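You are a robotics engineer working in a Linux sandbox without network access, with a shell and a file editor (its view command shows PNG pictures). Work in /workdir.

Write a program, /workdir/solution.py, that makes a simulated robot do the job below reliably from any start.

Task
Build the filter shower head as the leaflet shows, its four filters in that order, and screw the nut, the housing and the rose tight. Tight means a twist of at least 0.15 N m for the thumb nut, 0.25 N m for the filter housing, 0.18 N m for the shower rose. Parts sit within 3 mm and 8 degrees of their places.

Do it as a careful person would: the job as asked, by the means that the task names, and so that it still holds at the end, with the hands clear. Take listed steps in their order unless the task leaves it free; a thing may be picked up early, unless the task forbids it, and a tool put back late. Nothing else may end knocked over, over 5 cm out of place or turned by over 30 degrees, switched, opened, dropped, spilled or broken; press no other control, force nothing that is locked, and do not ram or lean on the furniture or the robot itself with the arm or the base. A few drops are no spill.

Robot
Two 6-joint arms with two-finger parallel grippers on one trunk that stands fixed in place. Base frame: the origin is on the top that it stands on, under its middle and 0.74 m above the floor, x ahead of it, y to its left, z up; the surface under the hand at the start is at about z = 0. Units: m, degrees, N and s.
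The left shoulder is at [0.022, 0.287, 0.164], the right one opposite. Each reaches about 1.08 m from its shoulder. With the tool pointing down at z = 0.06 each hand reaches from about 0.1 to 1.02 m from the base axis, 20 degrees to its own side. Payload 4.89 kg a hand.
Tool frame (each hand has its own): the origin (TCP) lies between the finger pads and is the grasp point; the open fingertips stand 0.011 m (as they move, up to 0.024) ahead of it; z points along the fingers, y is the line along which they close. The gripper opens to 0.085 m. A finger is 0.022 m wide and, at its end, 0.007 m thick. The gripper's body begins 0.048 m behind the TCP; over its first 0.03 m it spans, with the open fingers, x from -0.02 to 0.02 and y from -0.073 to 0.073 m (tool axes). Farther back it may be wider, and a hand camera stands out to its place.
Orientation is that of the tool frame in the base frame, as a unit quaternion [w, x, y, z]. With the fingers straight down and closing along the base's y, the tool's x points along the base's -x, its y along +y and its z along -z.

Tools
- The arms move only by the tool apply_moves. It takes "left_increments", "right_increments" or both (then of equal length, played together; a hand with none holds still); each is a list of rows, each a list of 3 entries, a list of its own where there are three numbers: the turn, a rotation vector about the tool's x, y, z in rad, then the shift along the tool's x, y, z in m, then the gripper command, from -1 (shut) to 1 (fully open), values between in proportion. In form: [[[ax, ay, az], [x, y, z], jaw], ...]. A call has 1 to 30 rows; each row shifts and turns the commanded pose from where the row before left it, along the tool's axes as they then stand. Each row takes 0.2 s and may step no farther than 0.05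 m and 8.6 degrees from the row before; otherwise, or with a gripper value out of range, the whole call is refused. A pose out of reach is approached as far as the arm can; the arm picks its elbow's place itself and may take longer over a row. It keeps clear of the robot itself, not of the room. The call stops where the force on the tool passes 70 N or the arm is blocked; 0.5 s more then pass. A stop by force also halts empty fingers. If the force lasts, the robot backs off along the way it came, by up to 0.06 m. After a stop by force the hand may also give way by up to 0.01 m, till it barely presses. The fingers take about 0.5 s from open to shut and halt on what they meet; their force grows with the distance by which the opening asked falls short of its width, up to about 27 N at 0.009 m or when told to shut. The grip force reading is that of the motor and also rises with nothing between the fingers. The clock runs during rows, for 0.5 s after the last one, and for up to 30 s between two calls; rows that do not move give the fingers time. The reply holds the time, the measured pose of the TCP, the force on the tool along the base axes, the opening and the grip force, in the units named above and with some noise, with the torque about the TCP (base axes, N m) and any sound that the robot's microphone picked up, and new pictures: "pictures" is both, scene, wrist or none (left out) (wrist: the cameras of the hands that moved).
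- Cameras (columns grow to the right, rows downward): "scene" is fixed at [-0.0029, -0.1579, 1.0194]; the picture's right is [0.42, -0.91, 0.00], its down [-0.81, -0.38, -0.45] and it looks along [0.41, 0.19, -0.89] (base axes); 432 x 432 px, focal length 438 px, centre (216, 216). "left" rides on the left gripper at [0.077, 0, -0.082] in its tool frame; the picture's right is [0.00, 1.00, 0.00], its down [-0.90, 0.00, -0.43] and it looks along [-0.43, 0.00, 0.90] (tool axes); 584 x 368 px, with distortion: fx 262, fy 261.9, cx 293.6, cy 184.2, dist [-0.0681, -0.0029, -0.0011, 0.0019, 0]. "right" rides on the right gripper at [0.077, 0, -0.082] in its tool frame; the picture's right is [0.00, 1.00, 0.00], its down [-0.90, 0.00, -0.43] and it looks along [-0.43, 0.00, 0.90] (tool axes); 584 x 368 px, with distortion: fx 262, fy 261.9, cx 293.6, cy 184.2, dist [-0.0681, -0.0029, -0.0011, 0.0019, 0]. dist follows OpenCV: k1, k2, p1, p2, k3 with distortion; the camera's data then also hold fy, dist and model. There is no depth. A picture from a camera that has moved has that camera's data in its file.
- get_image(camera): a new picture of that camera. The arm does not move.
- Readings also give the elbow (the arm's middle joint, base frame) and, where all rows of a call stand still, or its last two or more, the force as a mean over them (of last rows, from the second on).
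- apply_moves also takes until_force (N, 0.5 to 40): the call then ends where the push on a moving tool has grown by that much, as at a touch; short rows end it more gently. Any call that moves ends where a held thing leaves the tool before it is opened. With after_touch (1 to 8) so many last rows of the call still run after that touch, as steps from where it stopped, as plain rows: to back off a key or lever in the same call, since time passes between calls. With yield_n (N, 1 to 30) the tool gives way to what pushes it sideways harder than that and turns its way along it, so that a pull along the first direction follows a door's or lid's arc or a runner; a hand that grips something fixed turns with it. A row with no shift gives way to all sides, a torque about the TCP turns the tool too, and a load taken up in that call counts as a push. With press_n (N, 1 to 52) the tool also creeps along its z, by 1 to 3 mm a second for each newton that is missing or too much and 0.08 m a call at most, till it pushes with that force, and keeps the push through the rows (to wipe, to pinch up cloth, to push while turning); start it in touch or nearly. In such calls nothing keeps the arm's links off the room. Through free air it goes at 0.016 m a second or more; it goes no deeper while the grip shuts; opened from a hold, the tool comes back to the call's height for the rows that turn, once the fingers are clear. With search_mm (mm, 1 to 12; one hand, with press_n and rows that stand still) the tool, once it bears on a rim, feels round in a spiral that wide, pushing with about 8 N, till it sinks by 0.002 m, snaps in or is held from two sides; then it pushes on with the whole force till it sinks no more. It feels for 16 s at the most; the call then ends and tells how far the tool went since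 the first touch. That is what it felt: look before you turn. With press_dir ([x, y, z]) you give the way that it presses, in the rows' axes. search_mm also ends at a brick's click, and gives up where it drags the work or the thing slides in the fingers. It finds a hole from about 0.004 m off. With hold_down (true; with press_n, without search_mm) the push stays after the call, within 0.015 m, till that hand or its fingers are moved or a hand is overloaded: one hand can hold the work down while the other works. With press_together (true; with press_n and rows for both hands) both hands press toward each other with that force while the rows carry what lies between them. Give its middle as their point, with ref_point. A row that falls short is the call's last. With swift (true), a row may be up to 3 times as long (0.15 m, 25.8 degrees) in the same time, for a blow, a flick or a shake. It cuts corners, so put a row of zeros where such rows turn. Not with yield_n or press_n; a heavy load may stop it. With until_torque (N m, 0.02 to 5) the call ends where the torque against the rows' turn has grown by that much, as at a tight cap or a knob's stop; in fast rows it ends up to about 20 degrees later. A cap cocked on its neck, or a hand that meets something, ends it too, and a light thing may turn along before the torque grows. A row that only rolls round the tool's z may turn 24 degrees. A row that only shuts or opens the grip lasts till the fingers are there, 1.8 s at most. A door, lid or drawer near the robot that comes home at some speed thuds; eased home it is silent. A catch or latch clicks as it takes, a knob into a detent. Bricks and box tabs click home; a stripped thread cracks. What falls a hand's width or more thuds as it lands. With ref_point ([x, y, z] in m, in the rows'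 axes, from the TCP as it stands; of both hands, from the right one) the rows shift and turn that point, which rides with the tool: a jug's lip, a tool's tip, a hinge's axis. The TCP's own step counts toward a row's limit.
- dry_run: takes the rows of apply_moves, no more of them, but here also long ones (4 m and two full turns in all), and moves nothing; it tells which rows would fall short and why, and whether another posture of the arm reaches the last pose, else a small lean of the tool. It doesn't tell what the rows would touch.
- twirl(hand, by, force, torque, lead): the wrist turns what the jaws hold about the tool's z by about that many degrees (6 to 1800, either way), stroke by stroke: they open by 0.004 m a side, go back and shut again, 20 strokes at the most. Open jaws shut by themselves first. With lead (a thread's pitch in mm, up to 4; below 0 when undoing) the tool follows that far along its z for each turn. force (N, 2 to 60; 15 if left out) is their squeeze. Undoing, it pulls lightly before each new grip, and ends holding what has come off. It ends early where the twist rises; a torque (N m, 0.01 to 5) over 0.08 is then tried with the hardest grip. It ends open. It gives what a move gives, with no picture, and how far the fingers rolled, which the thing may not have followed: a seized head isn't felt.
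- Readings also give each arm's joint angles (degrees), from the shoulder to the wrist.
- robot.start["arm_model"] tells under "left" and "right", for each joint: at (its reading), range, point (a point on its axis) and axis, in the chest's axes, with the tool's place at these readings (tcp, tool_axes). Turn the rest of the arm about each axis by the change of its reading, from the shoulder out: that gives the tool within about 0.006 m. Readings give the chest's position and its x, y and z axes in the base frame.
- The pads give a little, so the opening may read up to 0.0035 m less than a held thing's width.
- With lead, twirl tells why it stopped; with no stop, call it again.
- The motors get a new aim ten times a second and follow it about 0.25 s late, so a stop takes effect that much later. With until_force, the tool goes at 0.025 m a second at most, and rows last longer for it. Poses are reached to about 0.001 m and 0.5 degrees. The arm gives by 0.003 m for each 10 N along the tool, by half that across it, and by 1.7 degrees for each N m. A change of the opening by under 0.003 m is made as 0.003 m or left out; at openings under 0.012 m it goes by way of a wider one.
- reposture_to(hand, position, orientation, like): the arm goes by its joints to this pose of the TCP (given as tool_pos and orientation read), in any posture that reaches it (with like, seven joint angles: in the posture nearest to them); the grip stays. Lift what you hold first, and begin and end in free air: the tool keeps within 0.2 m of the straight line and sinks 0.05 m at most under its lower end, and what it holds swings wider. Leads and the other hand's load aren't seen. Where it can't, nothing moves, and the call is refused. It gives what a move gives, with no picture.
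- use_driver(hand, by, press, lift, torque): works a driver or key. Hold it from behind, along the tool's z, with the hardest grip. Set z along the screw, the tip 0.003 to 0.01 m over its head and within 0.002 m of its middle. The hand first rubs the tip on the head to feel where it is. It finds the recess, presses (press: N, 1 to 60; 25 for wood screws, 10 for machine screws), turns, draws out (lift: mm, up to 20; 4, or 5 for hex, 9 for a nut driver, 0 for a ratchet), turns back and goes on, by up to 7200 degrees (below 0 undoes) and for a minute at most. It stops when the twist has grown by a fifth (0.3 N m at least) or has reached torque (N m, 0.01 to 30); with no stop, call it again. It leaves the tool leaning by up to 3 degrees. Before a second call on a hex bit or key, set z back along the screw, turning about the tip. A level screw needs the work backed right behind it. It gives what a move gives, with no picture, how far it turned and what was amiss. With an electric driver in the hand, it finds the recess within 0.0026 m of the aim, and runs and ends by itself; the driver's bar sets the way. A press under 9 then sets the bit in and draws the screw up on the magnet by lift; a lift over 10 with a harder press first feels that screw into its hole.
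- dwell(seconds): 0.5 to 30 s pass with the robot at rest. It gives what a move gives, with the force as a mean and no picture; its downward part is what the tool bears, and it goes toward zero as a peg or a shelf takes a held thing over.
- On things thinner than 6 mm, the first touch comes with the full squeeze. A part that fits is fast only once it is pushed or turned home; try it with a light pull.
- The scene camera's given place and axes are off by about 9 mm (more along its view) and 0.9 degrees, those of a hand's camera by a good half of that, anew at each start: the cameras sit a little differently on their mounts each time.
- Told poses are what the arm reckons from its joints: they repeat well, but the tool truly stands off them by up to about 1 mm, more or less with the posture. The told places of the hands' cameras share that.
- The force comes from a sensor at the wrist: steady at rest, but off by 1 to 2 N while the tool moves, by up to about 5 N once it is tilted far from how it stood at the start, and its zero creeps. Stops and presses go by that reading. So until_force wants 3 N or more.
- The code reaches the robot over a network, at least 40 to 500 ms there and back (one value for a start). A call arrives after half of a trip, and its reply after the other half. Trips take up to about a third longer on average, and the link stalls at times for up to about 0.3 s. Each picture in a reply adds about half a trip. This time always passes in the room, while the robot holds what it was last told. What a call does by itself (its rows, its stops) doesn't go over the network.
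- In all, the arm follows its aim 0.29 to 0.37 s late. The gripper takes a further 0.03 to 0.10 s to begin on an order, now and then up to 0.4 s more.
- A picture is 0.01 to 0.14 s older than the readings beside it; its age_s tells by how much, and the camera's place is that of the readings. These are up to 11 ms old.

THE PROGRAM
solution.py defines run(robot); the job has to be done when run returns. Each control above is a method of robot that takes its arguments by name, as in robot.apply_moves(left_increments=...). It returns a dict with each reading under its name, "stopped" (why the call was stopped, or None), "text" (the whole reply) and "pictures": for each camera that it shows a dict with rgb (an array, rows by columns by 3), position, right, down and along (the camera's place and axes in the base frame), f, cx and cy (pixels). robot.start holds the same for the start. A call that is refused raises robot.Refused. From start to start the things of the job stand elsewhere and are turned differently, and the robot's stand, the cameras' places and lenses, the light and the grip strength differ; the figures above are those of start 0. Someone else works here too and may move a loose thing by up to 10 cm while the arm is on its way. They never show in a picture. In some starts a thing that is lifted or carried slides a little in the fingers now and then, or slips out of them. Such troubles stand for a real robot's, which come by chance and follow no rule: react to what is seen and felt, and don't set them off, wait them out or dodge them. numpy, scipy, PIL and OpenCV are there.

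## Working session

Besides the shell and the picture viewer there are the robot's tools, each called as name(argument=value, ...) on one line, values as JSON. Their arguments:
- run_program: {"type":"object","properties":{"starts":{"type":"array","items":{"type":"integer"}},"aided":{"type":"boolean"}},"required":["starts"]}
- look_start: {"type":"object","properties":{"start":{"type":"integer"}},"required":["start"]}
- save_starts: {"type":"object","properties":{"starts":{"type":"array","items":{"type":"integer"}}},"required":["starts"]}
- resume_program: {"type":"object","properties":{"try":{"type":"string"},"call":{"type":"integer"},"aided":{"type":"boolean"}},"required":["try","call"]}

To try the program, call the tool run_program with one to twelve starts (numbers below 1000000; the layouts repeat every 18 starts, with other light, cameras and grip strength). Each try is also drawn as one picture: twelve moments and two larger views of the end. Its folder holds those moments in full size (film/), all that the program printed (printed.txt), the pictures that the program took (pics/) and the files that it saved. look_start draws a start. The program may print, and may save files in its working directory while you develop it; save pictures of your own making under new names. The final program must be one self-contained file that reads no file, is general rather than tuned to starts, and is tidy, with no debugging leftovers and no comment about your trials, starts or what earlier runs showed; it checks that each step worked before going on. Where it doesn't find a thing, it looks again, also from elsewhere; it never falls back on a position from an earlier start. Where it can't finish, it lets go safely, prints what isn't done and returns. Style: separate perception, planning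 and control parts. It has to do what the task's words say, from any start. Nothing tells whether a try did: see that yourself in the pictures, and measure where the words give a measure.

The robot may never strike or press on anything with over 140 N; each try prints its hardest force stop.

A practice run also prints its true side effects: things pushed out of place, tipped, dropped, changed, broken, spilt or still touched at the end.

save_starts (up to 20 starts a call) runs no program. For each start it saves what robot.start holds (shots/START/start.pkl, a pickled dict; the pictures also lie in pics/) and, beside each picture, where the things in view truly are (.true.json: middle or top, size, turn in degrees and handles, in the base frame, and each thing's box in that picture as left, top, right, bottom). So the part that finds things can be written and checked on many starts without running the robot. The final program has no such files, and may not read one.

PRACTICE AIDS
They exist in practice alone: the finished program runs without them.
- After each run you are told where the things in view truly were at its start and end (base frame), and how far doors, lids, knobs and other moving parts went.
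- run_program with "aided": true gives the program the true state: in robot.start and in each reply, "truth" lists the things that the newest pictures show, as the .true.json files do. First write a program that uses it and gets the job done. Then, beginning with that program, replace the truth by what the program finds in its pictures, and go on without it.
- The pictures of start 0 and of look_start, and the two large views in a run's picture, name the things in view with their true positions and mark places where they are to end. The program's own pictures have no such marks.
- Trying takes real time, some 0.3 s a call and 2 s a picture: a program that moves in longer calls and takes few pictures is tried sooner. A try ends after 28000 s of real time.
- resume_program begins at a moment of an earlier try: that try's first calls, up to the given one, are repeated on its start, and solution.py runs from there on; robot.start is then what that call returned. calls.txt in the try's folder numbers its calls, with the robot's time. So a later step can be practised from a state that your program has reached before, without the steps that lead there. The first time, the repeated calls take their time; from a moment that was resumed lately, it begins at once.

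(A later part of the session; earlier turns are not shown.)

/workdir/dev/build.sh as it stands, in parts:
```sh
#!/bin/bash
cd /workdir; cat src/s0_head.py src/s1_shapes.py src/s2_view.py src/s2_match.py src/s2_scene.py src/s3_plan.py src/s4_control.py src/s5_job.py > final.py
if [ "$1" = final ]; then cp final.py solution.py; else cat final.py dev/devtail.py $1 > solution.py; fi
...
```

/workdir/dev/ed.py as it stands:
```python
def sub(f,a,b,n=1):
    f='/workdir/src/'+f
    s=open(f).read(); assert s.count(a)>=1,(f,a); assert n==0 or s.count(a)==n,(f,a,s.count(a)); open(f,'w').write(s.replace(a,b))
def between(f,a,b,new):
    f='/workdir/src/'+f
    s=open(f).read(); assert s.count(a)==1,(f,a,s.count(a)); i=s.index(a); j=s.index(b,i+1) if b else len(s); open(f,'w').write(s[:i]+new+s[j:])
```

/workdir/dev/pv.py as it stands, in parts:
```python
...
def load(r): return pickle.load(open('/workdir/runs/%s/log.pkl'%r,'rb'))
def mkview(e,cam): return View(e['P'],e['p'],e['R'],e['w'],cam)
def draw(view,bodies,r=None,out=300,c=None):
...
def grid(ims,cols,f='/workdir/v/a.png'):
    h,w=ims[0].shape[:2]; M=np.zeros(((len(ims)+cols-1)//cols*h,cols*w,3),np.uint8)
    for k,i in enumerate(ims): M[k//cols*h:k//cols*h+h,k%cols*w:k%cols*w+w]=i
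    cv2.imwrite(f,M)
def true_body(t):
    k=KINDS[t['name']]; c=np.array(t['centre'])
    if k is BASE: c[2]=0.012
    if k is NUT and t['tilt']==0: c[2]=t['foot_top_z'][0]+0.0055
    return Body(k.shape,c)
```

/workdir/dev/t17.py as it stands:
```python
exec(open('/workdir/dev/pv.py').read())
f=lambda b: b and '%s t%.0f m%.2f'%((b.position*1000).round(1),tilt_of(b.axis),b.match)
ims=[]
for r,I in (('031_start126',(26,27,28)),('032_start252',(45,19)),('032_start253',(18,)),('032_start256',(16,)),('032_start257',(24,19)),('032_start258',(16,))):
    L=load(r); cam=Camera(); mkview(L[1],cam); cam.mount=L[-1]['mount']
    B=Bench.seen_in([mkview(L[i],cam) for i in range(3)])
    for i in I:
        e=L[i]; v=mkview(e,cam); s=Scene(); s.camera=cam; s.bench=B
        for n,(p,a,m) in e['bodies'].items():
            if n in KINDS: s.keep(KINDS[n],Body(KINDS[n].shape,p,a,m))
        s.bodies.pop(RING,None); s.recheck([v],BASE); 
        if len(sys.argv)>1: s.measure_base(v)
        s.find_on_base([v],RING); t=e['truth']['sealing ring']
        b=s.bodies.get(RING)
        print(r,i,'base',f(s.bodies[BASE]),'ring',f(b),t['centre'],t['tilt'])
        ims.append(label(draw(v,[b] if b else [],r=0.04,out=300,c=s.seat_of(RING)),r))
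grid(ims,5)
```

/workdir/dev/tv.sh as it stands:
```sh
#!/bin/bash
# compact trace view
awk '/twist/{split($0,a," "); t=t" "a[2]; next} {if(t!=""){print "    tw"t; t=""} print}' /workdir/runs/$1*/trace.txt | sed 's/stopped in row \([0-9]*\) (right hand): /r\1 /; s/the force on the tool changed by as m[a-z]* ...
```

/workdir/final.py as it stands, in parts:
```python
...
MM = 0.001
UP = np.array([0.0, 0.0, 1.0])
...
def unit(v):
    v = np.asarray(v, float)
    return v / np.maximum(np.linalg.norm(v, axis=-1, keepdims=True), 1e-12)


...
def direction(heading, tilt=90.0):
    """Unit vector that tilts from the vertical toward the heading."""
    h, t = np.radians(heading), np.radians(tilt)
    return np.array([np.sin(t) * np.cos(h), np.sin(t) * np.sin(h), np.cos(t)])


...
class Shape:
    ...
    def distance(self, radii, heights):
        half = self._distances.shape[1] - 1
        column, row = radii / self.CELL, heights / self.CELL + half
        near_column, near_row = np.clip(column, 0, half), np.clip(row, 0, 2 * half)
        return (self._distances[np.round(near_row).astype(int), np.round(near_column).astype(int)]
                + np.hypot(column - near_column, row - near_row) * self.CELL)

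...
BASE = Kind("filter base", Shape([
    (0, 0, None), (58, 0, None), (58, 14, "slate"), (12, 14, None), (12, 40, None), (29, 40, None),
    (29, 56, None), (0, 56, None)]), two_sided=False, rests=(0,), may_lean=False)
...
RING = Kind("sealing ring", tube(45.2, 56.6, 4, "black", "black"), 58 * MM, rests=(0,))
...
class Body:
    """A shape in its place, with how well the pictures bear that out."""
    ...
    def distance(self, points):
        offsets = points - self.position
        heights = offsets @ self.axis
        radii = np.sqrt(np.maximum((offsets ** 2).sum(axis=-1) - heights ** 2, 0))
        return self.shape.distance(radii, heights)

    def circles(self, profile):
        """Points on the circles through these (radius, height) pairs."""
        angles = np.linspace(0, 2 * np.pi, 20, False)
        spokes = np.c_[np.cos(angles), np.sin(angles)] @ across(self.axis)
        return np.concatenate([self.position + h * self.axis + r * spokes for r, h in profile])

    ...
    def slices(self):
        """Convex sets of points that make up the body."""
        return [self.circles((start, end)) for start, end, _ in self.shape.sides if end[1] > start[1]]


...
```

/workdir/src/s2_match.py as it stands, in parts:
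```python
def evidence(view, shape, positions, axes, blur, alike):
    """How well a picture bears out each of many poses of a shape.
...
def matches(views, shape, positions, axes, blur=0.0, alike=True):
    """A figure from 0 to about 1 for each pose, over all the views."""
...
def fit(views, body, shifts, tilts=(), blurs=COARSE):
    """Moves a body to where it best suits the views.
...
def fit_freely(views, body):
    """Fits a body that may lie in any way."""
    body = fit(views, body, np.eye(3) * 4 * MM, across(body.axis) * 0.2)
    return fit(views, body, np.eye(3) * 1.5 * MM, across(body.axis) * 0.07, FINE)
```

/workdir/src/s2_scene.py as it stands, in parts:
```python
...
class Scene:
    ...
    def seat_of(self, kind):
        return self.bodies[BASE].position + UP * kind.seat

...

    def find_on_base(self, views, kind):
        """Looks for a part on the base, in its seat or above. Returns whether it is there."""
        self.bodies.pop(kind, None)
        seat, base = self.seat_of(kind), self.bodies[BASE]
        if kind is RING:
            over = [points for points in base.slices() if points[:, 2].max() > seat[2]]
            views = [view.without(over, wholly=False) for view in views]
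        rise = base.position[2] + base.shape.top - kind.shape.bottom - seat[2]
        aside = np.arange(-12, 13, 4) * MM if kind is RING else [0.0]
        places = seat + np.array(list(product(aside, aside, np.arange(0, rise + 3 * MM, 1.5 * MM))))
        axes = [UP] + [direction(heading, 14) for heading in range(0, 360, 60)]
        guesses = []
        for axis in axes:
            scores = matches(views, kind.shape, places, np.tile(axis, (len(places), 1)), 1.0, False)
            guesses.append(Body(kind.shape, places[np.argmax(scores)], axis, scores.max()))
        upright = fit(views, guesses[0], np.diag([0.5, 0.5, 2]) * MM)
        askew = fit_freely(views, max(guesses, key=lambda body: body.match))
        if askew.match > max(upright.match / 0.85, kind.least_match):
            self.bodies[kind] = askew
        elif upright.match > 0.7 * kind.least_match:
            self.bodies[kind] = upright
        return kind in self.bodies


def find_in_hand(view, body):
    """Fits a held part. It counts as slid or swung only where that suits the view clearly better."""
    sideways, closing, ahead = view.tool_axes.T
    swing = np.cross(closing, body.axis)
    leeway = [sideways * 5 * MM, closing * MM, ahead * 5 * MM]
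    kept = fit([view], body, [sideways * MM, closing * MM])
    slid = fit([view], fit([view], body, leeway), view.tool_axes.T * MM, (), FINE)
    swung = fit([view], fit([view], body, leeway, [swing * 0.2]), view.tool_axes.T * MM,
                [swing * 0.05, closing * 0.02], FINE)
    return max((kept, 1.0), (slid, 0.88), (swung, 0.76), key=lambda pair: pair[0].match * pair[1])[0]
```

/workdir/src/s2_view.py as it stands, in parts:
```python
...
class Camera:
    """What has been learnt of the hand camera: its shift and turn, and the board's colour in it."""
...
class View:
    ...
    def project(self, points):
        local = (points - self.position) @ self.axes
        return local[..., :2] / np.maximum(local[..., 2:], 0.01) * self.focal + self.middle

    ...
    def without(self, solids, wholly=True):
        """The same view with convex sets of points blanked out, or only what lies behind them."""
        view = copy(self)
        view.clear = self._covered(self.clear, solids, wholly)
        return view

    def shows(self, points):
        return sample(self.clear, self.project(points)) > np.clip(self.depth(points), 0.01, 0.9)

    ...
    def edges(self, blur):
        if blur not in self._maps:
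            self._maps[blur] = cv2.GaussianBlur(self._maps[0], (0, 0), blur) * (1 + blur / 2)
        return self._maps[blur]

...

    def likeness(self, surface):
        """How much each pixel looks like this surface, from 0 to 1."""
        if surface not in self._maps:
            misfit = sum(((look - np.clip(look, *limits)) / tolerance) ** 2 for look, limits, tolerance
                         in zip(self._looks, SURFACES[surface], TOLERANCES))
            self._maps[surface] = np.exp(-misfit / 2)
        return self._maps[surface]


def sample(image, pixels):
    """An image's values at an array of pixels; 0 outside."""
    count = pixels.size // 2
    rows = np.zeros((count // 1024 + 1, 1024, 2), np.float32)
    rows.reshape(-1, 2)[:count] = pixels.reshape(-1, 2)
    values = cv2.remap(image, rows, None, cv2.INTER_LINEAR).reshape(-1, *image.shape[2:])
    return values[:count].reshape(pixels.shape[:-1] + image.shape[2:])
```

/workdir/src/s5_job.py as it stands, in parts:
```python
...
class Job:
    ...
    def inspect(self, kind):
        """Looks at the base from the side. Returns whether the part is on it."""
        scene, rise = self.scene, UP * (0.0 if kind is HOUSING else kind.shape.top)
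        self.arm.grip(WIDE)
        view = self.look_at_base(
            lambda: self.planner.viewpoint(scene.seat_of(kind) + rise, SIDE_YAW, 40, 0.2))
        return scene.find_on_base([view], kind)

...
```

View /workdir/v/a.png

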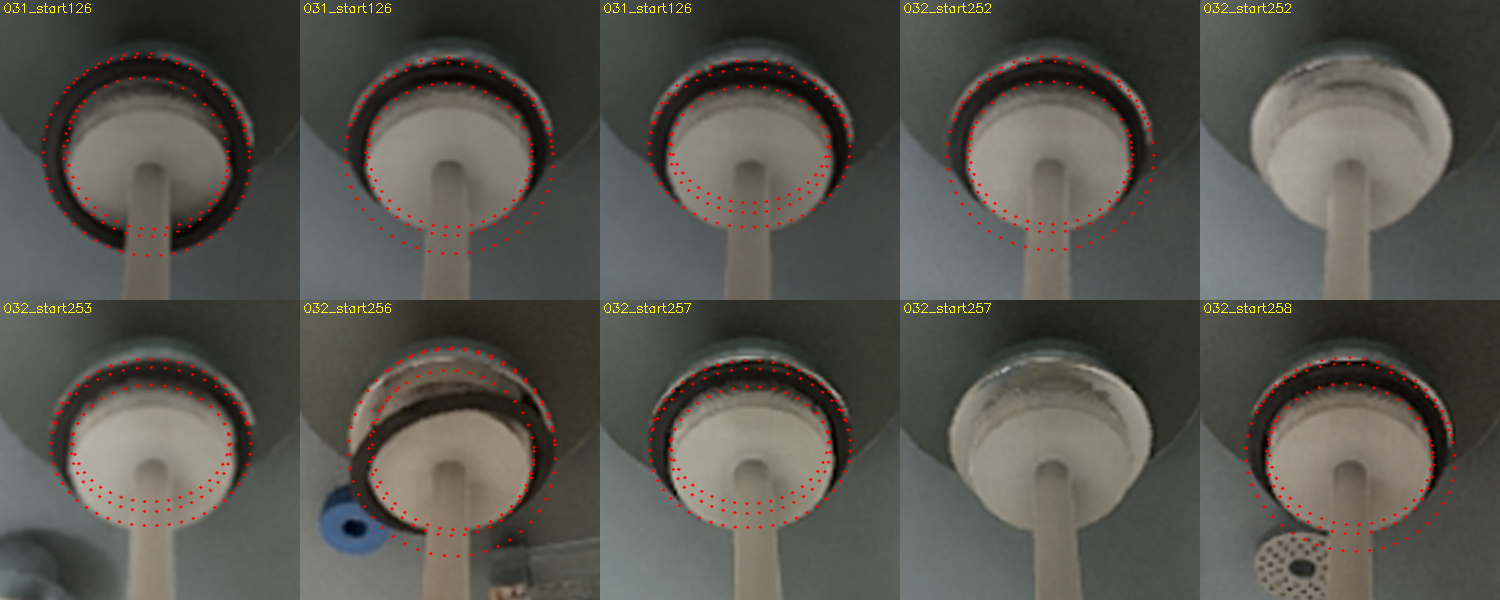

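```bash
cd /workdir && cat > /tmp/p1.py <<'E'
exec(open('/workdir/dev/ed.py').read())
between('s2_scene.py','    def find_on_base(self, views, kind):','def find_in_hand(view, body):','''    def find_on_base(self, view, kind):
        """Looks for a part on the base, in its seat or above. Returns whether it is there."""
        self.bodies.pop(kind, None)
        base, seat = self.bodies[BASE], self.seat_of(kind)
        body = find_ring(view, base, seat) if kind is RING else find_on_post(view, base, seat, kind)
        if body.match > 0.7 * kind.least_match:
            self.bodies[kind] = body
        return kind in self.bodies


def find_ring(view, base, seat):
    """Tells by its black whether the ring lies in its seat, jams askew or lies on the boss."""
    view = view.without([points for points in base.slices() if points[:, 2].max() > seat[2]], False)
    rests = [(0, 1.5, UP), (12, 18, UP)] + [(7, 3, direction(h, 14)) for h in range(0, 360, 30)]
    poses = [(seat + np.array([x, y, rise]) * MM, axis) for rise, play, axis in rests
             for x, y in product(np.arange(-play, play + 1, 1.5), repeat=2)]
    black, seen = evidence(view, RING.shape, *map(np.array, zip(*poses)), 0.0, False)[1]
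    scores = 2 * black - seen
    return Body(RING.shape, *poses[np.argmax(scores)], scores.max())


def find_on_post(view, base, seat, kind):
    """Fits a part on the base's axis. It counts as askew only where that suits clearly better."""
    top = base.position[2] + base.shape.top - kind.shape.bottom
    places = seat + UP * np.arange(0, top - seat[2] + 3 * MM, 1.5 * MM)[:, None]
    guesses = []
    for axis in [UP] + [direction(heading, 14) for heading in range(0, 360, 60)]:
        scores = matches([view], kind.shape, places, np.tile(axis, (len(places), 1)), 1.0, False)
        guesses.append(Body(kind.shape, places[np.argmax(scores)], axis, scores.max()))
    upright = fit([view], guesses[0], np.diag([0.5, 0.5, 2]) * MM)
    askew = fit_freely([view], max(guesses, key=lambda body: body.match))
    return askew if askew.match > max(upright.match / 0.85, kind.least_match) else upright


''')
sub('s5_job.py','scene.find_on_base([view], kind)','scene.find_on_base(view, kind)')
E
python3 /tmp/p1.py; sed -i 's/s.find_on_base(\[v\],RING)/s.find_on_base(v,RING)/' dev/t17.py; sed -i 's/    scores = 2 \* black - seen/    scores = 2 * black - seen; print("seat %.2f top %.2f askew %.2f"%(scores[:9].max(),scores[9:634].max(),scores[634:].max()),end=" ")/' src/s2_scene.py; python3 dev/t17.py; sed -i 's/; print("seat %.2f top.*$//' src/s2_scene.py; grep -n "scores = 2" src/s2_scene.py
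```

```text
seat 0.42 top 0.55 askew 0.67 031_start126 26 base [324.2 -59.8  12. ] t0 m0.36 ring [324.2 -58.3  77. ] t14 m0.67 [0.323, -0.057, 0.077] 16
seat 0.07 top 0.14 askew 0.10 031_start126 27 base [324.8 -60.8  12. ] t0 m0.39 ring [321.8 -51.8  82. ] t0 m0.14 [0.325, -0.061, 0.07] 0
seat 0.14 top 0.18 askew 0.12 031_start126 28 base [324.4 -60.4  12. ] t0 m0.38 ring [321.4 -51.4  82. ] t0 m0.18 [0.325, -0.06, 0.07] 0
seat 0.11 top 0.08 askew 0.16 032_start252 45 base [326.7 -61.1  12. ] t0 m0.40 ring [323.7 -58.1  77. ] t14 m0.16 [0.325, -0.06, 0.07] 0
seat -0.50 top 0.03 askew -0.34 032_start252 19 base [326.5 -61.1  12. ] t0 m0.43 ring None [0.343, 0.145, 0.014] 0
seat 0.28 top 0.25 askew 0.24 032_start253 18 base [324.6 -61.9  12. ] t0 m0.43 ring [324.6 -63.4  70. ] t0 m0.28 [0.325, -0.059, 0.07] 0
seat 0.07 top 0.20 askew 0.15 032_start256 16 base [326.2 -61.8  12. ] t0 m0.36 ring [326.2 -51.3  82. ] t0 m0.20 [0.327, -0.061, 0.077] 14
seat 0.14 top 0.03 askew 0.12 032_start257 24 base [325.2 -61.5  12. ] t0 m0.43 ring None [0.325, -0.059, 0.07] 0
seat -0.49 top -0.26 askew -0.37 032_start257 19 base [325.1 -60.8  12. ] t0 m0.43 ring None [0.33, 0.15, 0.014] 0
seat -0.04 top 0.04 askew -0.01 032_start258 16 base [325.3 -60.1  12. ] t0 m0.37 ring None [0.325, -0.06, 0.07] 0
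303:    scores = 2 * black - seen
```

View /workdir/v/a.png

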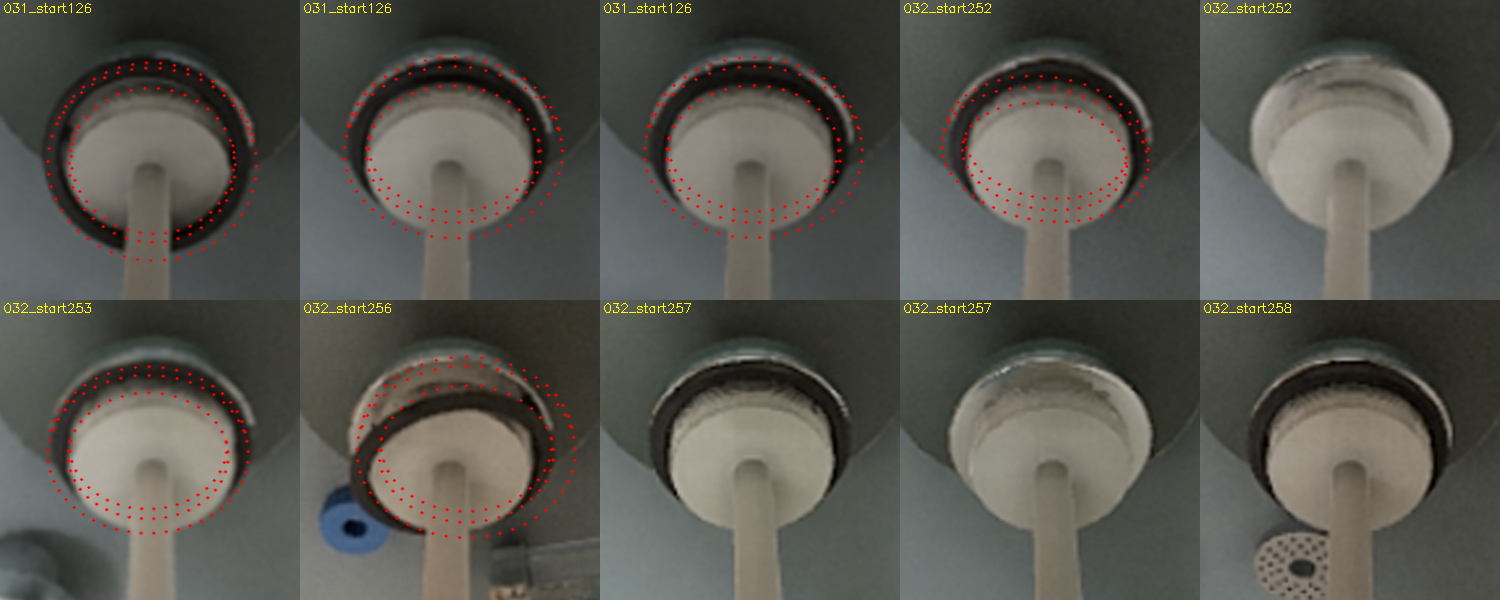

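```bash
cd /workdir && cat > dev/t18.py <<'E'
exec(open('/workdir/dev/pv.py').read())
ims=[];ims2=[];ims3=[]
for r,I in (('031_start126',(26,27)),('032_start252',(45,)),('032_start256',(16,)),('032_start257',(24,)),('032_start258',(16,))):
    L=load(r); cam=Camera(); mkview(L[1],cam); cam.mount=L[-1]['mount']
    for i in I:
        e=L[i]; v=mkview(e,cam); c=np.array([0.325,-0.06,0.07])
        ims.append(draw(v,[],r=0.04,out=250,c=c))
        w=copy(v); w.rgb=np.dstack([v.likeness('black')*255]*3); ims2.append(draw(w,[],r=0.04,out=250,c=c))
        w=copy(v); w.rgb=np.dstack([np.clip((v._looks[0]+1.5)/2.5,0,1)*255]*3); ims3.append(draw(w,[],r=0.04,out=250,c=c))
        P=np.array([c+direction(-65+a)*0.0255+UP*0.002 for a in range(-90,91,30)]); px=v.project(P)
        print(r,[sample(l,px) for l in v._looks[:3]])
        P=np.array([c+direction(-65+a)*0.048-UP*0.044 for a in range(-90,91,30)]); px=v.project(P)
        print('  foot',[sample(l,px) for l in v._looks[:3]])
grid(ims+ims2+ims3,6)
E
python3 dev/t18.py | sed 's/array//g; s/, dtype=float32//g'
```

```text
031_start126 [([-1.16,  0.02, -0.39, -0.2 , -0.86, -1.72, -1.6 ]), ([0.14, 0.11, 0.12, 0.15, 0.14, 0.12, 0.12]), ([-0.11, -0.09, -0.11, -0.16, -0.14, -0.14, -0.12])]
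  foot [([-0.57, -0.76,  0.18, -0.46, -0.02, -1.16, -1.15]), ([0.01, 0.01, 0.11, 0.16, 0.12, 0.05, 0.06]), ([-0.09, -0.11, -0.1 , -0.17, -0.11, -0.18, -0.14])]
031_start126 [([-1.53,  0.15,  0.12, -0.12, -0.03, -1.17, -1.89]), ([0.14, 0.1 , 0.12, 0.14, 0.13, 0.12, 0.17]), ([-0.11, -0.1 , -0.11, -0.15, -0.14, -0.14, -0.12])]
  foot [([-0.52, -0.69,  0.3 , -0.39,  0.15, -1.08, -1.06]), ([0.  , 0.01, 0.1 , 0.15, 0.12, 0.07, 0.07]), ([-0.09, -0.1 , -0.09, -0.17, -0.12, -0.15, -0.15])]
032_start252 [([-1.1 , -0.81,  0.16, -0.1 , -0.07, -0.07, -1.97]), ([0.1 , 0.11, 0.12, 0.15, 0.13, 0.13, 0.17]), ([-0.07, -0.1 , -0.11, -0.14, -0.14, -0.11, -0.13])]
  foot [([-0.46, -0.62,  0.27, -0.24,  0.06, -1.16, -1.16]), ([0.01, 0.  , 0.11, 0.15, 0.13, 0.05, 0.08]), ([-0.08, -0.11, -0.1 , -0.15, -0.13, -0.17, -0.15])]
032_start256 [([-0.67, -0.35,  0.07, -0.18, -0.15, -0.19, -2.  ]), ([0.13, 0.11, 0.11, 0.14, 0.13, 0.12, 0.23]), ([-0.11, -0.1 , -0.1 , -0.13, -0.13, -0.11, -0.18])]
  foot [([-0.57, -0.74, -0.03, -0.55,  0.  , -1.16, -1.2 ]), ([0.01, 0.02, 0.11, 0.14, 0.1 , 0.06, 0.06]), ([-0.1 , -0.11, -0.09, -0.16, -0.12, -0.17, -0.19])]
032_start257 [([-1.3 , -0.05,  0.24,  0.05,  0.07, -0.38, -1.53]), ([0.11, 0.11, 0.11, 0.14, 0.13, 0.12, 0.13]), ([-0.08, -0.09, -0.11, -0.14, -0.14, -0.12, -0.13])]
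  foot [([-0.4 , -0.57,  0.33, -0.16,  0.21, -0.94, -0.94]), ([0.  , 0.01, 0.11, 0.14, 0.12, 0.05, 0.07]), ([-0.1 , -0.1 , -0.09, -0.13, -0.12, -0.15, -0.16])]
032_start258 [([-1.34, -0.29,  0.24, -0.  ,  0.07, -0.27, -1.91]), ([0.12, 0.11, 0.12, 0.14, 0.13, 0.13, 0.18]), ([-0.08, -0.12, -0.11, -0.14, -0.14, -0.11, -0.2 ])]
  foot [([-0.42, -0.6 ,  0.4 , -0.23,  0.24, -0.97, -1.  ]), ([0.01, 0.  , 0.1 , 0.14, 0.12, 0.08, 0.07]), ([-0.09, -0.12, -0.09, -0.14, -0.12, -0.16, -0.17])]
```

View /workdir/v/a.png

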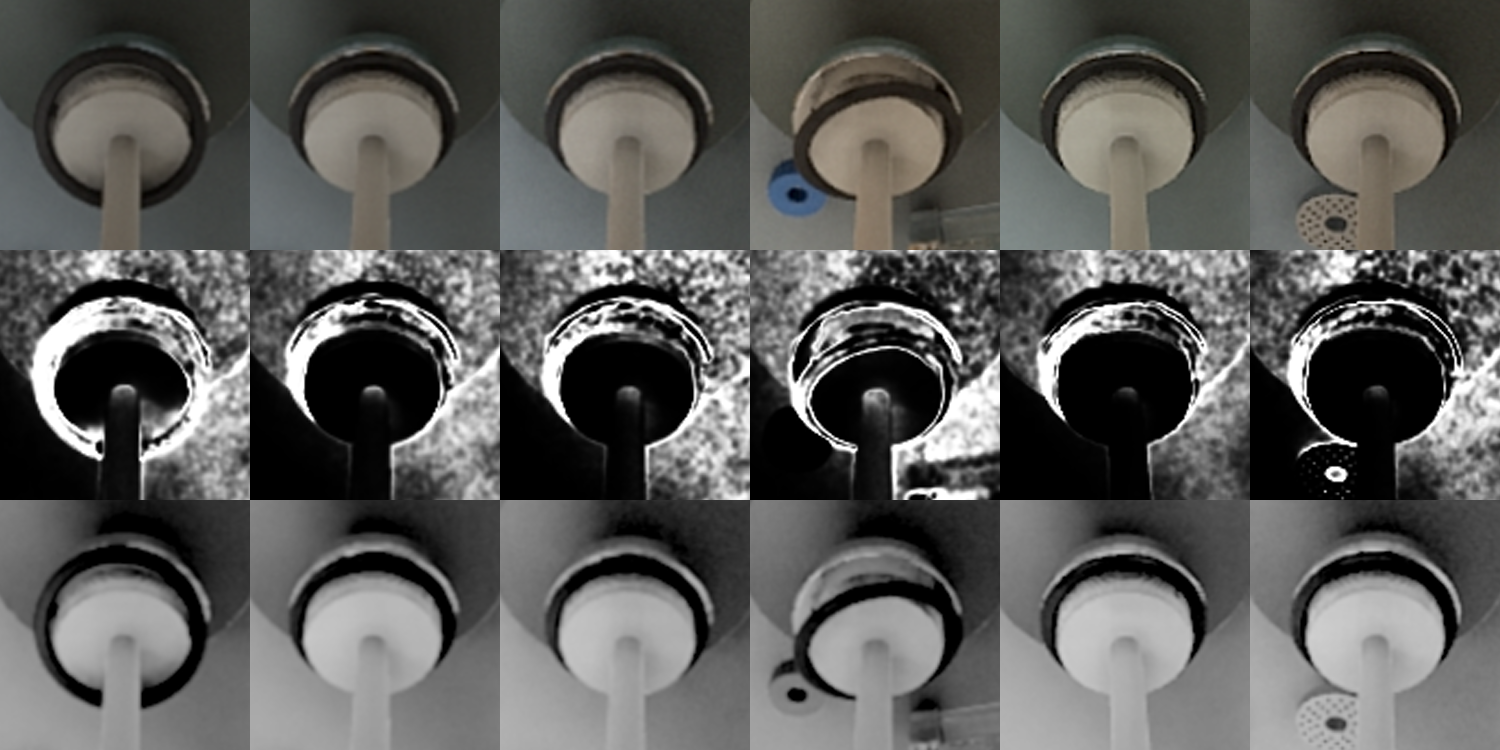

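```bash
cd /workdir && cp /tmp/src_bak0/s2_view.py /tmp/src_bak0/s2_match.py src/ && cat > /tmp/p1.py <<'E'
exec(open('/workdir/dev/ed.py').read())
between('s2_scene.py','def find_ring(view, base, seat):','def find_on_post(','''def find_ring(view, base, seat):
    """Tells by its dark band whether the ring lies in its seat, jams askew or lies on the boss."""
    rests = [(0, 1.5, UP), (12, 18, UP)] + [(7, 3, direction(h, 14)) for h in range(0, 360, 30)]
    rings = [Body(RING.shape, seat + np.array([x, y, rise]) * MM, axis) for rise, play, axis in rests
             for x, y in product(np.arange(-play, play + 1, 1.5), repeat=2)]
    points = np.array([ring.circles([(24.5 * MM, 0), (26.5 * MM, 0)]) for ring in rings])
    seen = view.shows(points)
    for reach in np.arange(2, 60, 2) * MM:
        seen &= base.distance(points + unit(view.position - points) * reach) > 0
    darkness = np.clip(sample(view.dark_bands(), view.project(points)) / 0.6, 0, 1)
    scores = (seen * (2 * darkness - 1)).mean(axis=1)
    return replace(rings[np.argmax(scores)], match=scores.max())


''')
sub('s2_view.py','''    def likeness(self, surface):''','''    def dark_bands(self):
        """How much darker each pixel is than what lies on both sides of it."""
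        return cv2.morphologyEx(self._looks[0], cv2.MORPH_BLACKHAT, np.ones((15, 15), np.uint8))

    def likeness(self, surface):''')
E
python3 /tmp/p1.py;  sed -i 's/    scores = (seen \* (2 \* darkness - 1)).mean(axis=1)/&; print("seat %.2f top %.2f askew %.2f"%(scores[:9].max(),scores[9:634].max(),scores[634:].max()),end=" ")/' src/s2_scene.py; python3 dev/t17.py; sed -i 's/; print("seat %.2f top.*$//' src/s2_scene.py; grep -n "scores = (seen" src/s2_scene.py
```

```text
seat 0.57 top 0.69 askew 0.87 031_start126 26 base [324.2 -59.8  12. ] t0 m0.36 ring [322.7 -56.8  77. ] t14 m0.87 [0.323, -0.057, 0.077] 16
seat 0.63 top 0.37 askew 0.48 031_start126 27 base [324.8 -60.8  12. ] t0 m0.39 ring [324.8 -62.3  70. ] t0 m0.63 [0.325, -0.061, 0.07] 0
seat 0.61 top 0.37 askew 0.48 031_start126 28 base [324.4 -60.4  12. ] t0 m0.38 ring [324.4 -61.9  70. ] t0 m0.61 [0.325, -0.06, 0.07] 0
seat 0.63 top 0.41 askew 0.50 032_start252 45 base [326.7 -61.1  12. ] t0 m0.40 ring [326.7 -62.6  70. ] t0 m0.63 [0.325, -0.06, 0.07] 0
seat -0.38 top -0.43 askew -0.26 032_start252 19 base [326.5 -61.1  12. ] t0 m0.43 ring None [0.343, 0.145, 0.014] 0
seat 0.59 top 0.32 askew 0.38 032_start253 18 base [324.6 -61.9  12. ] t0 m0.43 ring [324.6 -60.4  70. ] t0 m0.59 [0.325, -0.059, 0.07] 0
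seat 0.29 top 0.53 askew 0.75 032_start256 16 base [326.2 -61.8  12. ] t0 m0.36 ring [327.7 -61.8  77. ] t14 m0.75 [0.327, -0.061, 0.077] 14
seat 0.62 top 0.35 askew 0.46 032_start257 24 base [325.2 -61.5  12. ] t0 m0.43 ring [325.2 -60.   70. ] t0 m0.62 [0.325, -0.059, 0.07] 0
seat -0.22 top -0.36 askew -0.22 032_start257 19 base [325.1 -60.8  12. ] t0 m0.43 ring None [0.33, 0.15, 0.014] 0
seat 0.62 top 0.47 askew 0.60 032_start258 16 base [325.3 -60.1  12. ] t0 m0.37 ring [323.8 -58.6  70. ] t0 m0.62 [0.325, -0.06, 0.07] 0
306:    scores = (seen * (2 * darkness - 1)).mean(axis=1)
```

View /workdir/v/a.png

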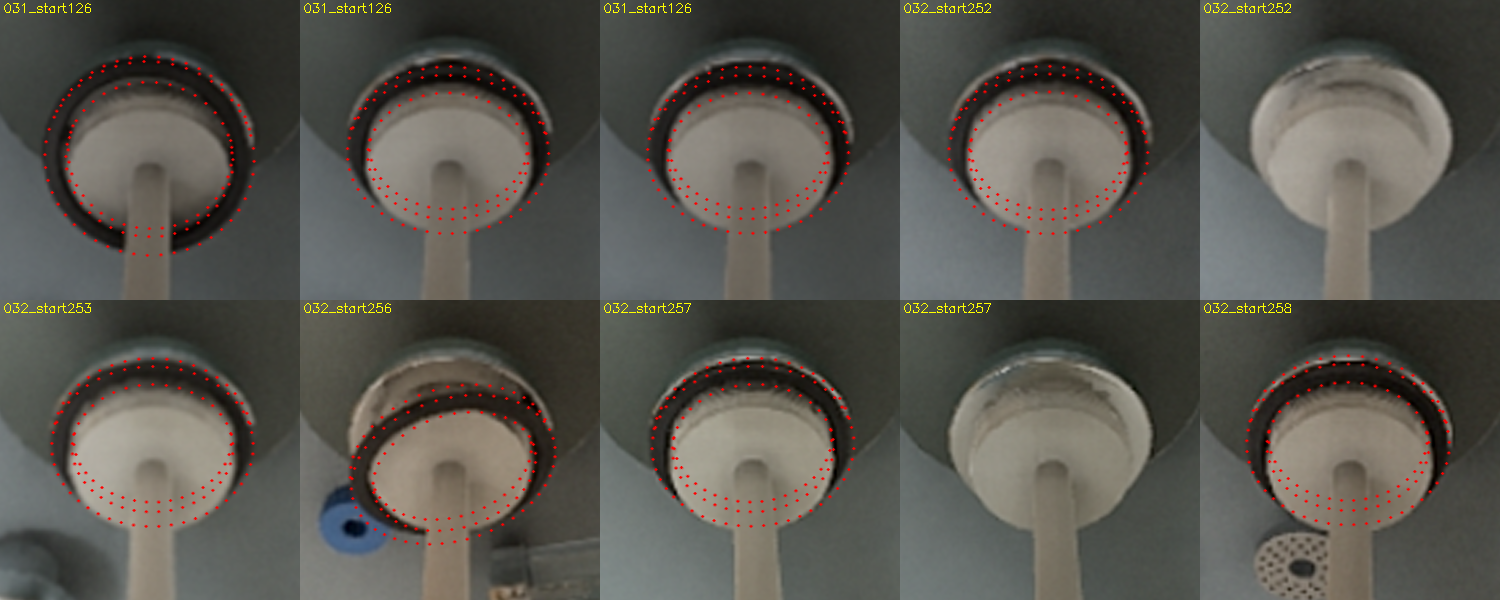

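```bash
cd /workdir && cat > /tmp/p1.py <<'E'
exec(open('/workdir/dev/ed.py').read())
sub('s2_scene.py','''    scores = (seen * (2 * darkness - 1)).mean(axis=1)
    return replace(rings[np.argmax(scores)], match=scores.max())
''','''    scores = (seen * (2 * darkness - 1)).mean(axis=1)
    best = np.argmax(scores + 0.12 * np.array([ring.position[2] < seat[2] + MM for ring in rings]))
    return replace(rings[best], match=scores[best])
''')
E
python3 /tmp/p1.py; cat > dev/t19.py <<'E'
exec(open('/workdir/dev/pv.py').read())
ims=[];ims2=[]
name=sys.argv[1]
for r in ('032_start252','032_start253','032_start256','032_start257','032_start258'):
    L=load(r); cam=Camera(); mkview(L[1],cam); cam.mount=L[-1]['mount']
    for i,e in enumerate(L):
        if e['hold'] and e['hold'][0]==name and name in e['truth']:
            v=mkview(e,cam); t=true_body(e['truth'][name]); t=replace(t,axis=e['R']@e['hold'][2])
            prior=Body(t.shape,e['p']+e['R']@e['hold'][1],e['R']@e['hold'][2])
            b=find_in_hand(v,prior); ft=fit([v],t,np.eye(3)*0.7*MM)
            ev=evidence(v,t.shape,ft.position[None],ft.axis[None],0,True)[:,:,0]
            print(r,i,e['tag'],'prior',(prior.position-t.position)@v.tool_axes*1000,'fit',((b.position-t.position)@v.tool_axes*1000),'m%.2f'%b.match,'true m%.2f'%ft.match,t.shape.surfaces,ev.ravel())
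            if len(ims)<4 and r[-1] in '78': ims.append(draw(v,[t],out=380)); ims2.append(draw(v,[],r=t.shape.size*1.3,c=t.position,out=380))
grid(ims+ims2,4)
E
python3 dev/t19.py "shower rose"; dev/tv.sh 032_start258 150 | awk '/^pick.*rose/{p=1} p'
```

```text
032_start252 93 pick prior [-1.73 -0.3  -0.1 ] fit [-0.78 -0.69 -0.1 ] m0.18 true m0.20 ['chrome', 'dotted', 'yellow'] [0.36 0.54 0.   0.   0.27 0.88 0.   0.  ]
032_start252 94 line_up prior [-1.18 -0.46  0.2 ] fit [-3.29 -0.09  4.26] m0.21 true m0.19 ['chrome', 'dotted', 'yellow'] [0.3  0.53 0.   0.   0.34 0.85 0.   0.  ]
032_start253 65 pick prior [-0.11 -0.26  0.1 ] fit [ 0.23 -0.71  0.1 ] m0.21 true m0.22 ['chrome', 'dotted', 'yellow'] [0.41 0.58 0.   0.   0.26 0.85 0.   0.  ]
032_start253 66 line_up prior [ 1.11 -0.12 -0.81] fit [ 0.63 -0.22 -0.81] m0.19 true m0.20 ['chrome', 'dotted', 'yellow'] [0.34 0.58 0.   0.   0.31 0.85 0.   0.  ]
032_start256 69 pick prior [-0.63 -0.15  0.  ] fit [-0.95 -0.16  1.25] m0.19 true m0.19 ['chrome', 'dotted', 'yellow'] [0.36 0.56 0.   0.   0.24 0.85 0.   0.  ]
032_start256 70 line_up prior [-1.11 -0.35  1.94] fit [-1.17  0.39  1.94] m0.19 true m0.18 ['chrome', 'dotted', 'yellow'] [0.3  0.56 0.   0.   0.31 0.86 0.   0.  ]
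032_start257 69 pick prior [-0.77  0.37  0.1 ] fit [-1.29  0.44  3.02] m0.23 true m0.19 ['chrome', 'dotted', 'yellow'] [0.32 0.58 0.   0.   0.3  0.83 0.   0.  ]
032_start257 70 line_up prior [-1.39  0.26  3.15] fit [-2.05 -0.09  3.15] m0.22 true m0.22 ['chrome', 'dotted', 'yellow'] [0.32 0.58 0.   0.   0.38 0.83 0.   0.  ]
032_start258 76 pick prior [-0.42  0.2   0.2 ] fit [-0.77  0.76  1.47] m0.16 true m0.16 ['chrome', 'dotted', 'yellow'] [0.34 0.57 0.   0.   0.19 0.86 0.   0.  ]
032_start258 83 pick prior [-0.29  0.21 -0.  ] fit [-1.96  1.22  3.44] m0.17 true m0.11 ['chrome', 'dotted', 'yellow'] [0.22 0.56 0.   0.   0.21 0.85 0.   0.  ]
032_start258 90 pick prior [-0.68  1.01 -0.1 ] fit [-0.84  0.35  1.04] m0.17 true m0.17 ['chrome', 'dotted', 'yellow'] [0.35 0.57 0.   0.   0.21 0.85 0.   0.  ]
032_start258 91 line_up prior [-0.4   0.22  0.82] fit [-1.38  1.02  2.57] m0.21 true m0.21 ['chrome', 'dotted', 'yellow'] [0.33 0.58 0.   0.   0.34 0.85 0.   0.  ]
pick #532 t1036 shower rose
  approach L75 [377.9 -380.4 33.0] t0 m0.43 T[378.0 -381.0 33.0] t0 grip0 yaw-11 lean0 open75 depth19.0
  !! pick #548 it is not seen in the fingers
put_down #548 t1063
survey #552 t1070 shower rose
  inspect L80 None T[348.0 -349.0 33.0] t0 base [319.9 -61.3 12.0] t0 m0.37 T[321.0 -63.0 88.0] t0
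  found [347.8 -348.5 33.0] t0 m0.56 T[348.0 -349.0 33.0] t0
pick #562 t1088 shower rose
  approach L82 [348.3 -348.9 33.0] t0 m0.40 T[348.0 -349.0 33.0] t0 grip0 yaw34 lean0 open75 depth19.0
  !! pick #576 it is not seen in the fingers
put_down #576 t1114
survey #580 t1120 shower rose
  inspect L87 None T[349.0 -349.0 33.0] t0 base [320.5 -62.3 12.0] t0 m0.38 T[321.0 -63.0 88.0] t0
  found [348.4 -348.6 33.0] t0 m0.56 T[349.0 -349.0 33.0] t0
pick #590 t1138 shower rose
  approach L89 [349.0 -349.1 33.0] t0 m0.43 T[349.0 -349.0 33.0] t0 grip0 yaw-56 lean0 open75 depth19.0
  hold L90 [-0.8 -0.6 14.3] lean0.1 side0.0 m0.14 T[0.1 -1.0 13.3] t0 w57.3 g27.6
put_on #606 t1164
  hold L91 [-1.8 0.2 16.1] lean0.1 side0.0 m0.21 T[-0.4 -0.9 13.5] t0 w57.3 g27.9
  base [320.2 -62.4 12.0] t0 m0.42 T[321.0 -63.0 88.0] t0
    stop#614 {'until_force': 3} r11 touch [319.0 -62.1 219.9] [0.6, 0.9, -0.2] [-0.16, -0.08, -0.01]
  lower True below entry 4.2 over seat 5.8 [ 0.6  0.9 -0.2]
  inspect L92 [320.6 -62.6 203.3] t0 m0.45 T[321.0 -63.0 203.0] t0 base [320.2 -62.5 12.0] t0 m0.39 T[321.0 -63.0 88.0] t0
screw_down #619 t1186 shower rose
    tw -0.020 -0.020 -0.030 -0.030
    stop#652 {'until_torque': 0.09} r22 torque [320.7 -63.0 212.7] [-0.6, 0.4, 0.3] [-0.1, -0.02, -0.13]
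    tw 0.130 0.170 0.260
  inspect L93 [320.1 -62.3 198.0] t0 m0.46 T[321.0 -63.0 198.0] t0 base [319.5 -61.5 12.0] t0 m0.39 T[321.0 -63.0 88.0] t0
```

View /workdir/v/a.png

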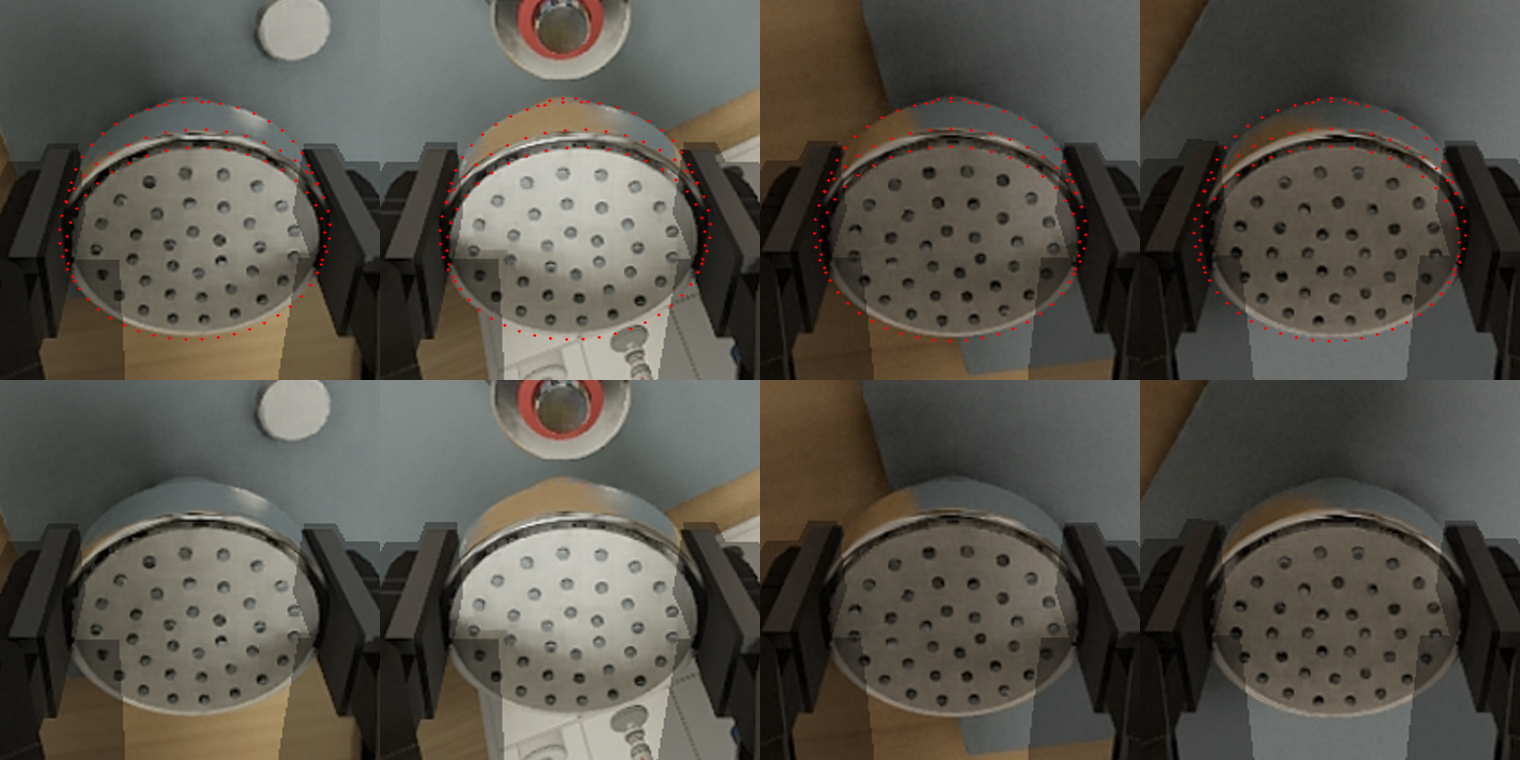

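```bash
cd /workdir && cat > dev/t20.py <<'E'
exec(open('/workdir/dev/pv.py').read())
name='shower rose'; D=[]
for r in ('032_start252','032_start253','032_start256','032_start257','032_start258'):
    L=load(r); cam=Camera(); mkview(L[1],cam); cam.mount=L[-1]['mount']
    for i,e in enumerate(L):
        if e['hold'] and e['hold'][0]==name and name in e['truth']:
            D.append((mkview(e,cam),np.array(e['truth'][name]['centre'])))
    print(L[-2]['truth'][name])
ang=np.radians(np.arange(0,360,4)); S=np.c_[np.cos(ang),np.sin(ang),0*ang]; T=np.c_[-np.sin(ang),np.cos(ang),0*ang]
R=np.arange(22,32,0.25); Z=np.arange(0,26,0.25)
out=[]
for part in ('near','far','side'):
  M=np.zeros((len(Z),len(R)))
  for v,c in D:
    f=unit((v.position-c)*[1,1,0]); d=S@f
    sel=d>0.8 if part=='near' else d<-0.8 if part=='far' else abs(abs(d)-0.5)<0.3
    P=c+(R[None,:,None,None]*S[sel]+Z[:,None,None,None]*UP)*MM
    px=v.project(P); w=v.project(P+T[sel]*MM)-px; x,y=w[...,0],w[...,1]; e=sample(v.edges(0),px); s=sample(v.clear,px)
    M+=((e[...,0]*(y*y-x*x)-e[...,1]*2*x*y)/(x*x+y*y)*s).sum(-1)/np.maximum(s.sum(-1),1)
  im=cv2.resize((np.clip(M/len(D),0,1)*255).astype(np.uint8)[::-1],None,fx=8,fy=8,interpolation=cv2.INTER_NEAREST); im=cv2.cvtColor(im,cv2.COLOR_GRAY2BGR)
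  for r_,z_ in ((29,7),(29,18),(27,21)): cv2.circle(im,(int((r_-22)*32+4),int((25.75-z_)*32+4)),5,(0,0,255))
  for z in range(0,26,2): cv2.putText(im,str(z),(0,int((25.75-z)*32+8)),0,0.4,(0,255,255))
  for r_ in range(23,32): cv2.putText(im,str(r_),(int((r_-22)*32-4),12),0,0.4,(0,255,255))
  out.append(im)
grid(out,3)
E
python3 dev/t20.py
```

```text
{'name': 'shower rose', 'centre': [0.328, -0.063, 0.203], 'size': [0.058, 0.058, 0.042], 'yaw': 23.0, 'tilt': 0, 'foot_top_z': [0.182, 0.224]}
{'name': 'shower rose', 'centre': [0.323, -0.065, 0.203], 'size': [0.058, 0.058, 0.042], 'yaw': -12.0, 'tilt': 0, 'foot_top_z': [0.182, 0.224]}
{'name': 'shower rose', 'centre': [0.328, -0.064, 0.203], 'size': [0.058, 0.058, 0.042], 'yaw': -94.0, 'tilt': 0, 'foot_top_z': [0.182, 0.224]}
{'name': 'shower rose', 'centre': [0.326, -0.062, 0.203], 'size': [0.058, 0.058, 0.042], 'yaw': 159.0, 'tilt': 0, 'foot_top_z': [0.182, 0.224]}
{'name': 'shower rose', 'centre': [0.321, -0.063, 0.203], 'size': [0.058, 0.058, 0.042], 'yaw': 92.0, 'tilt': 0, 'foot_top_z': [0.182, 0.224]}
```

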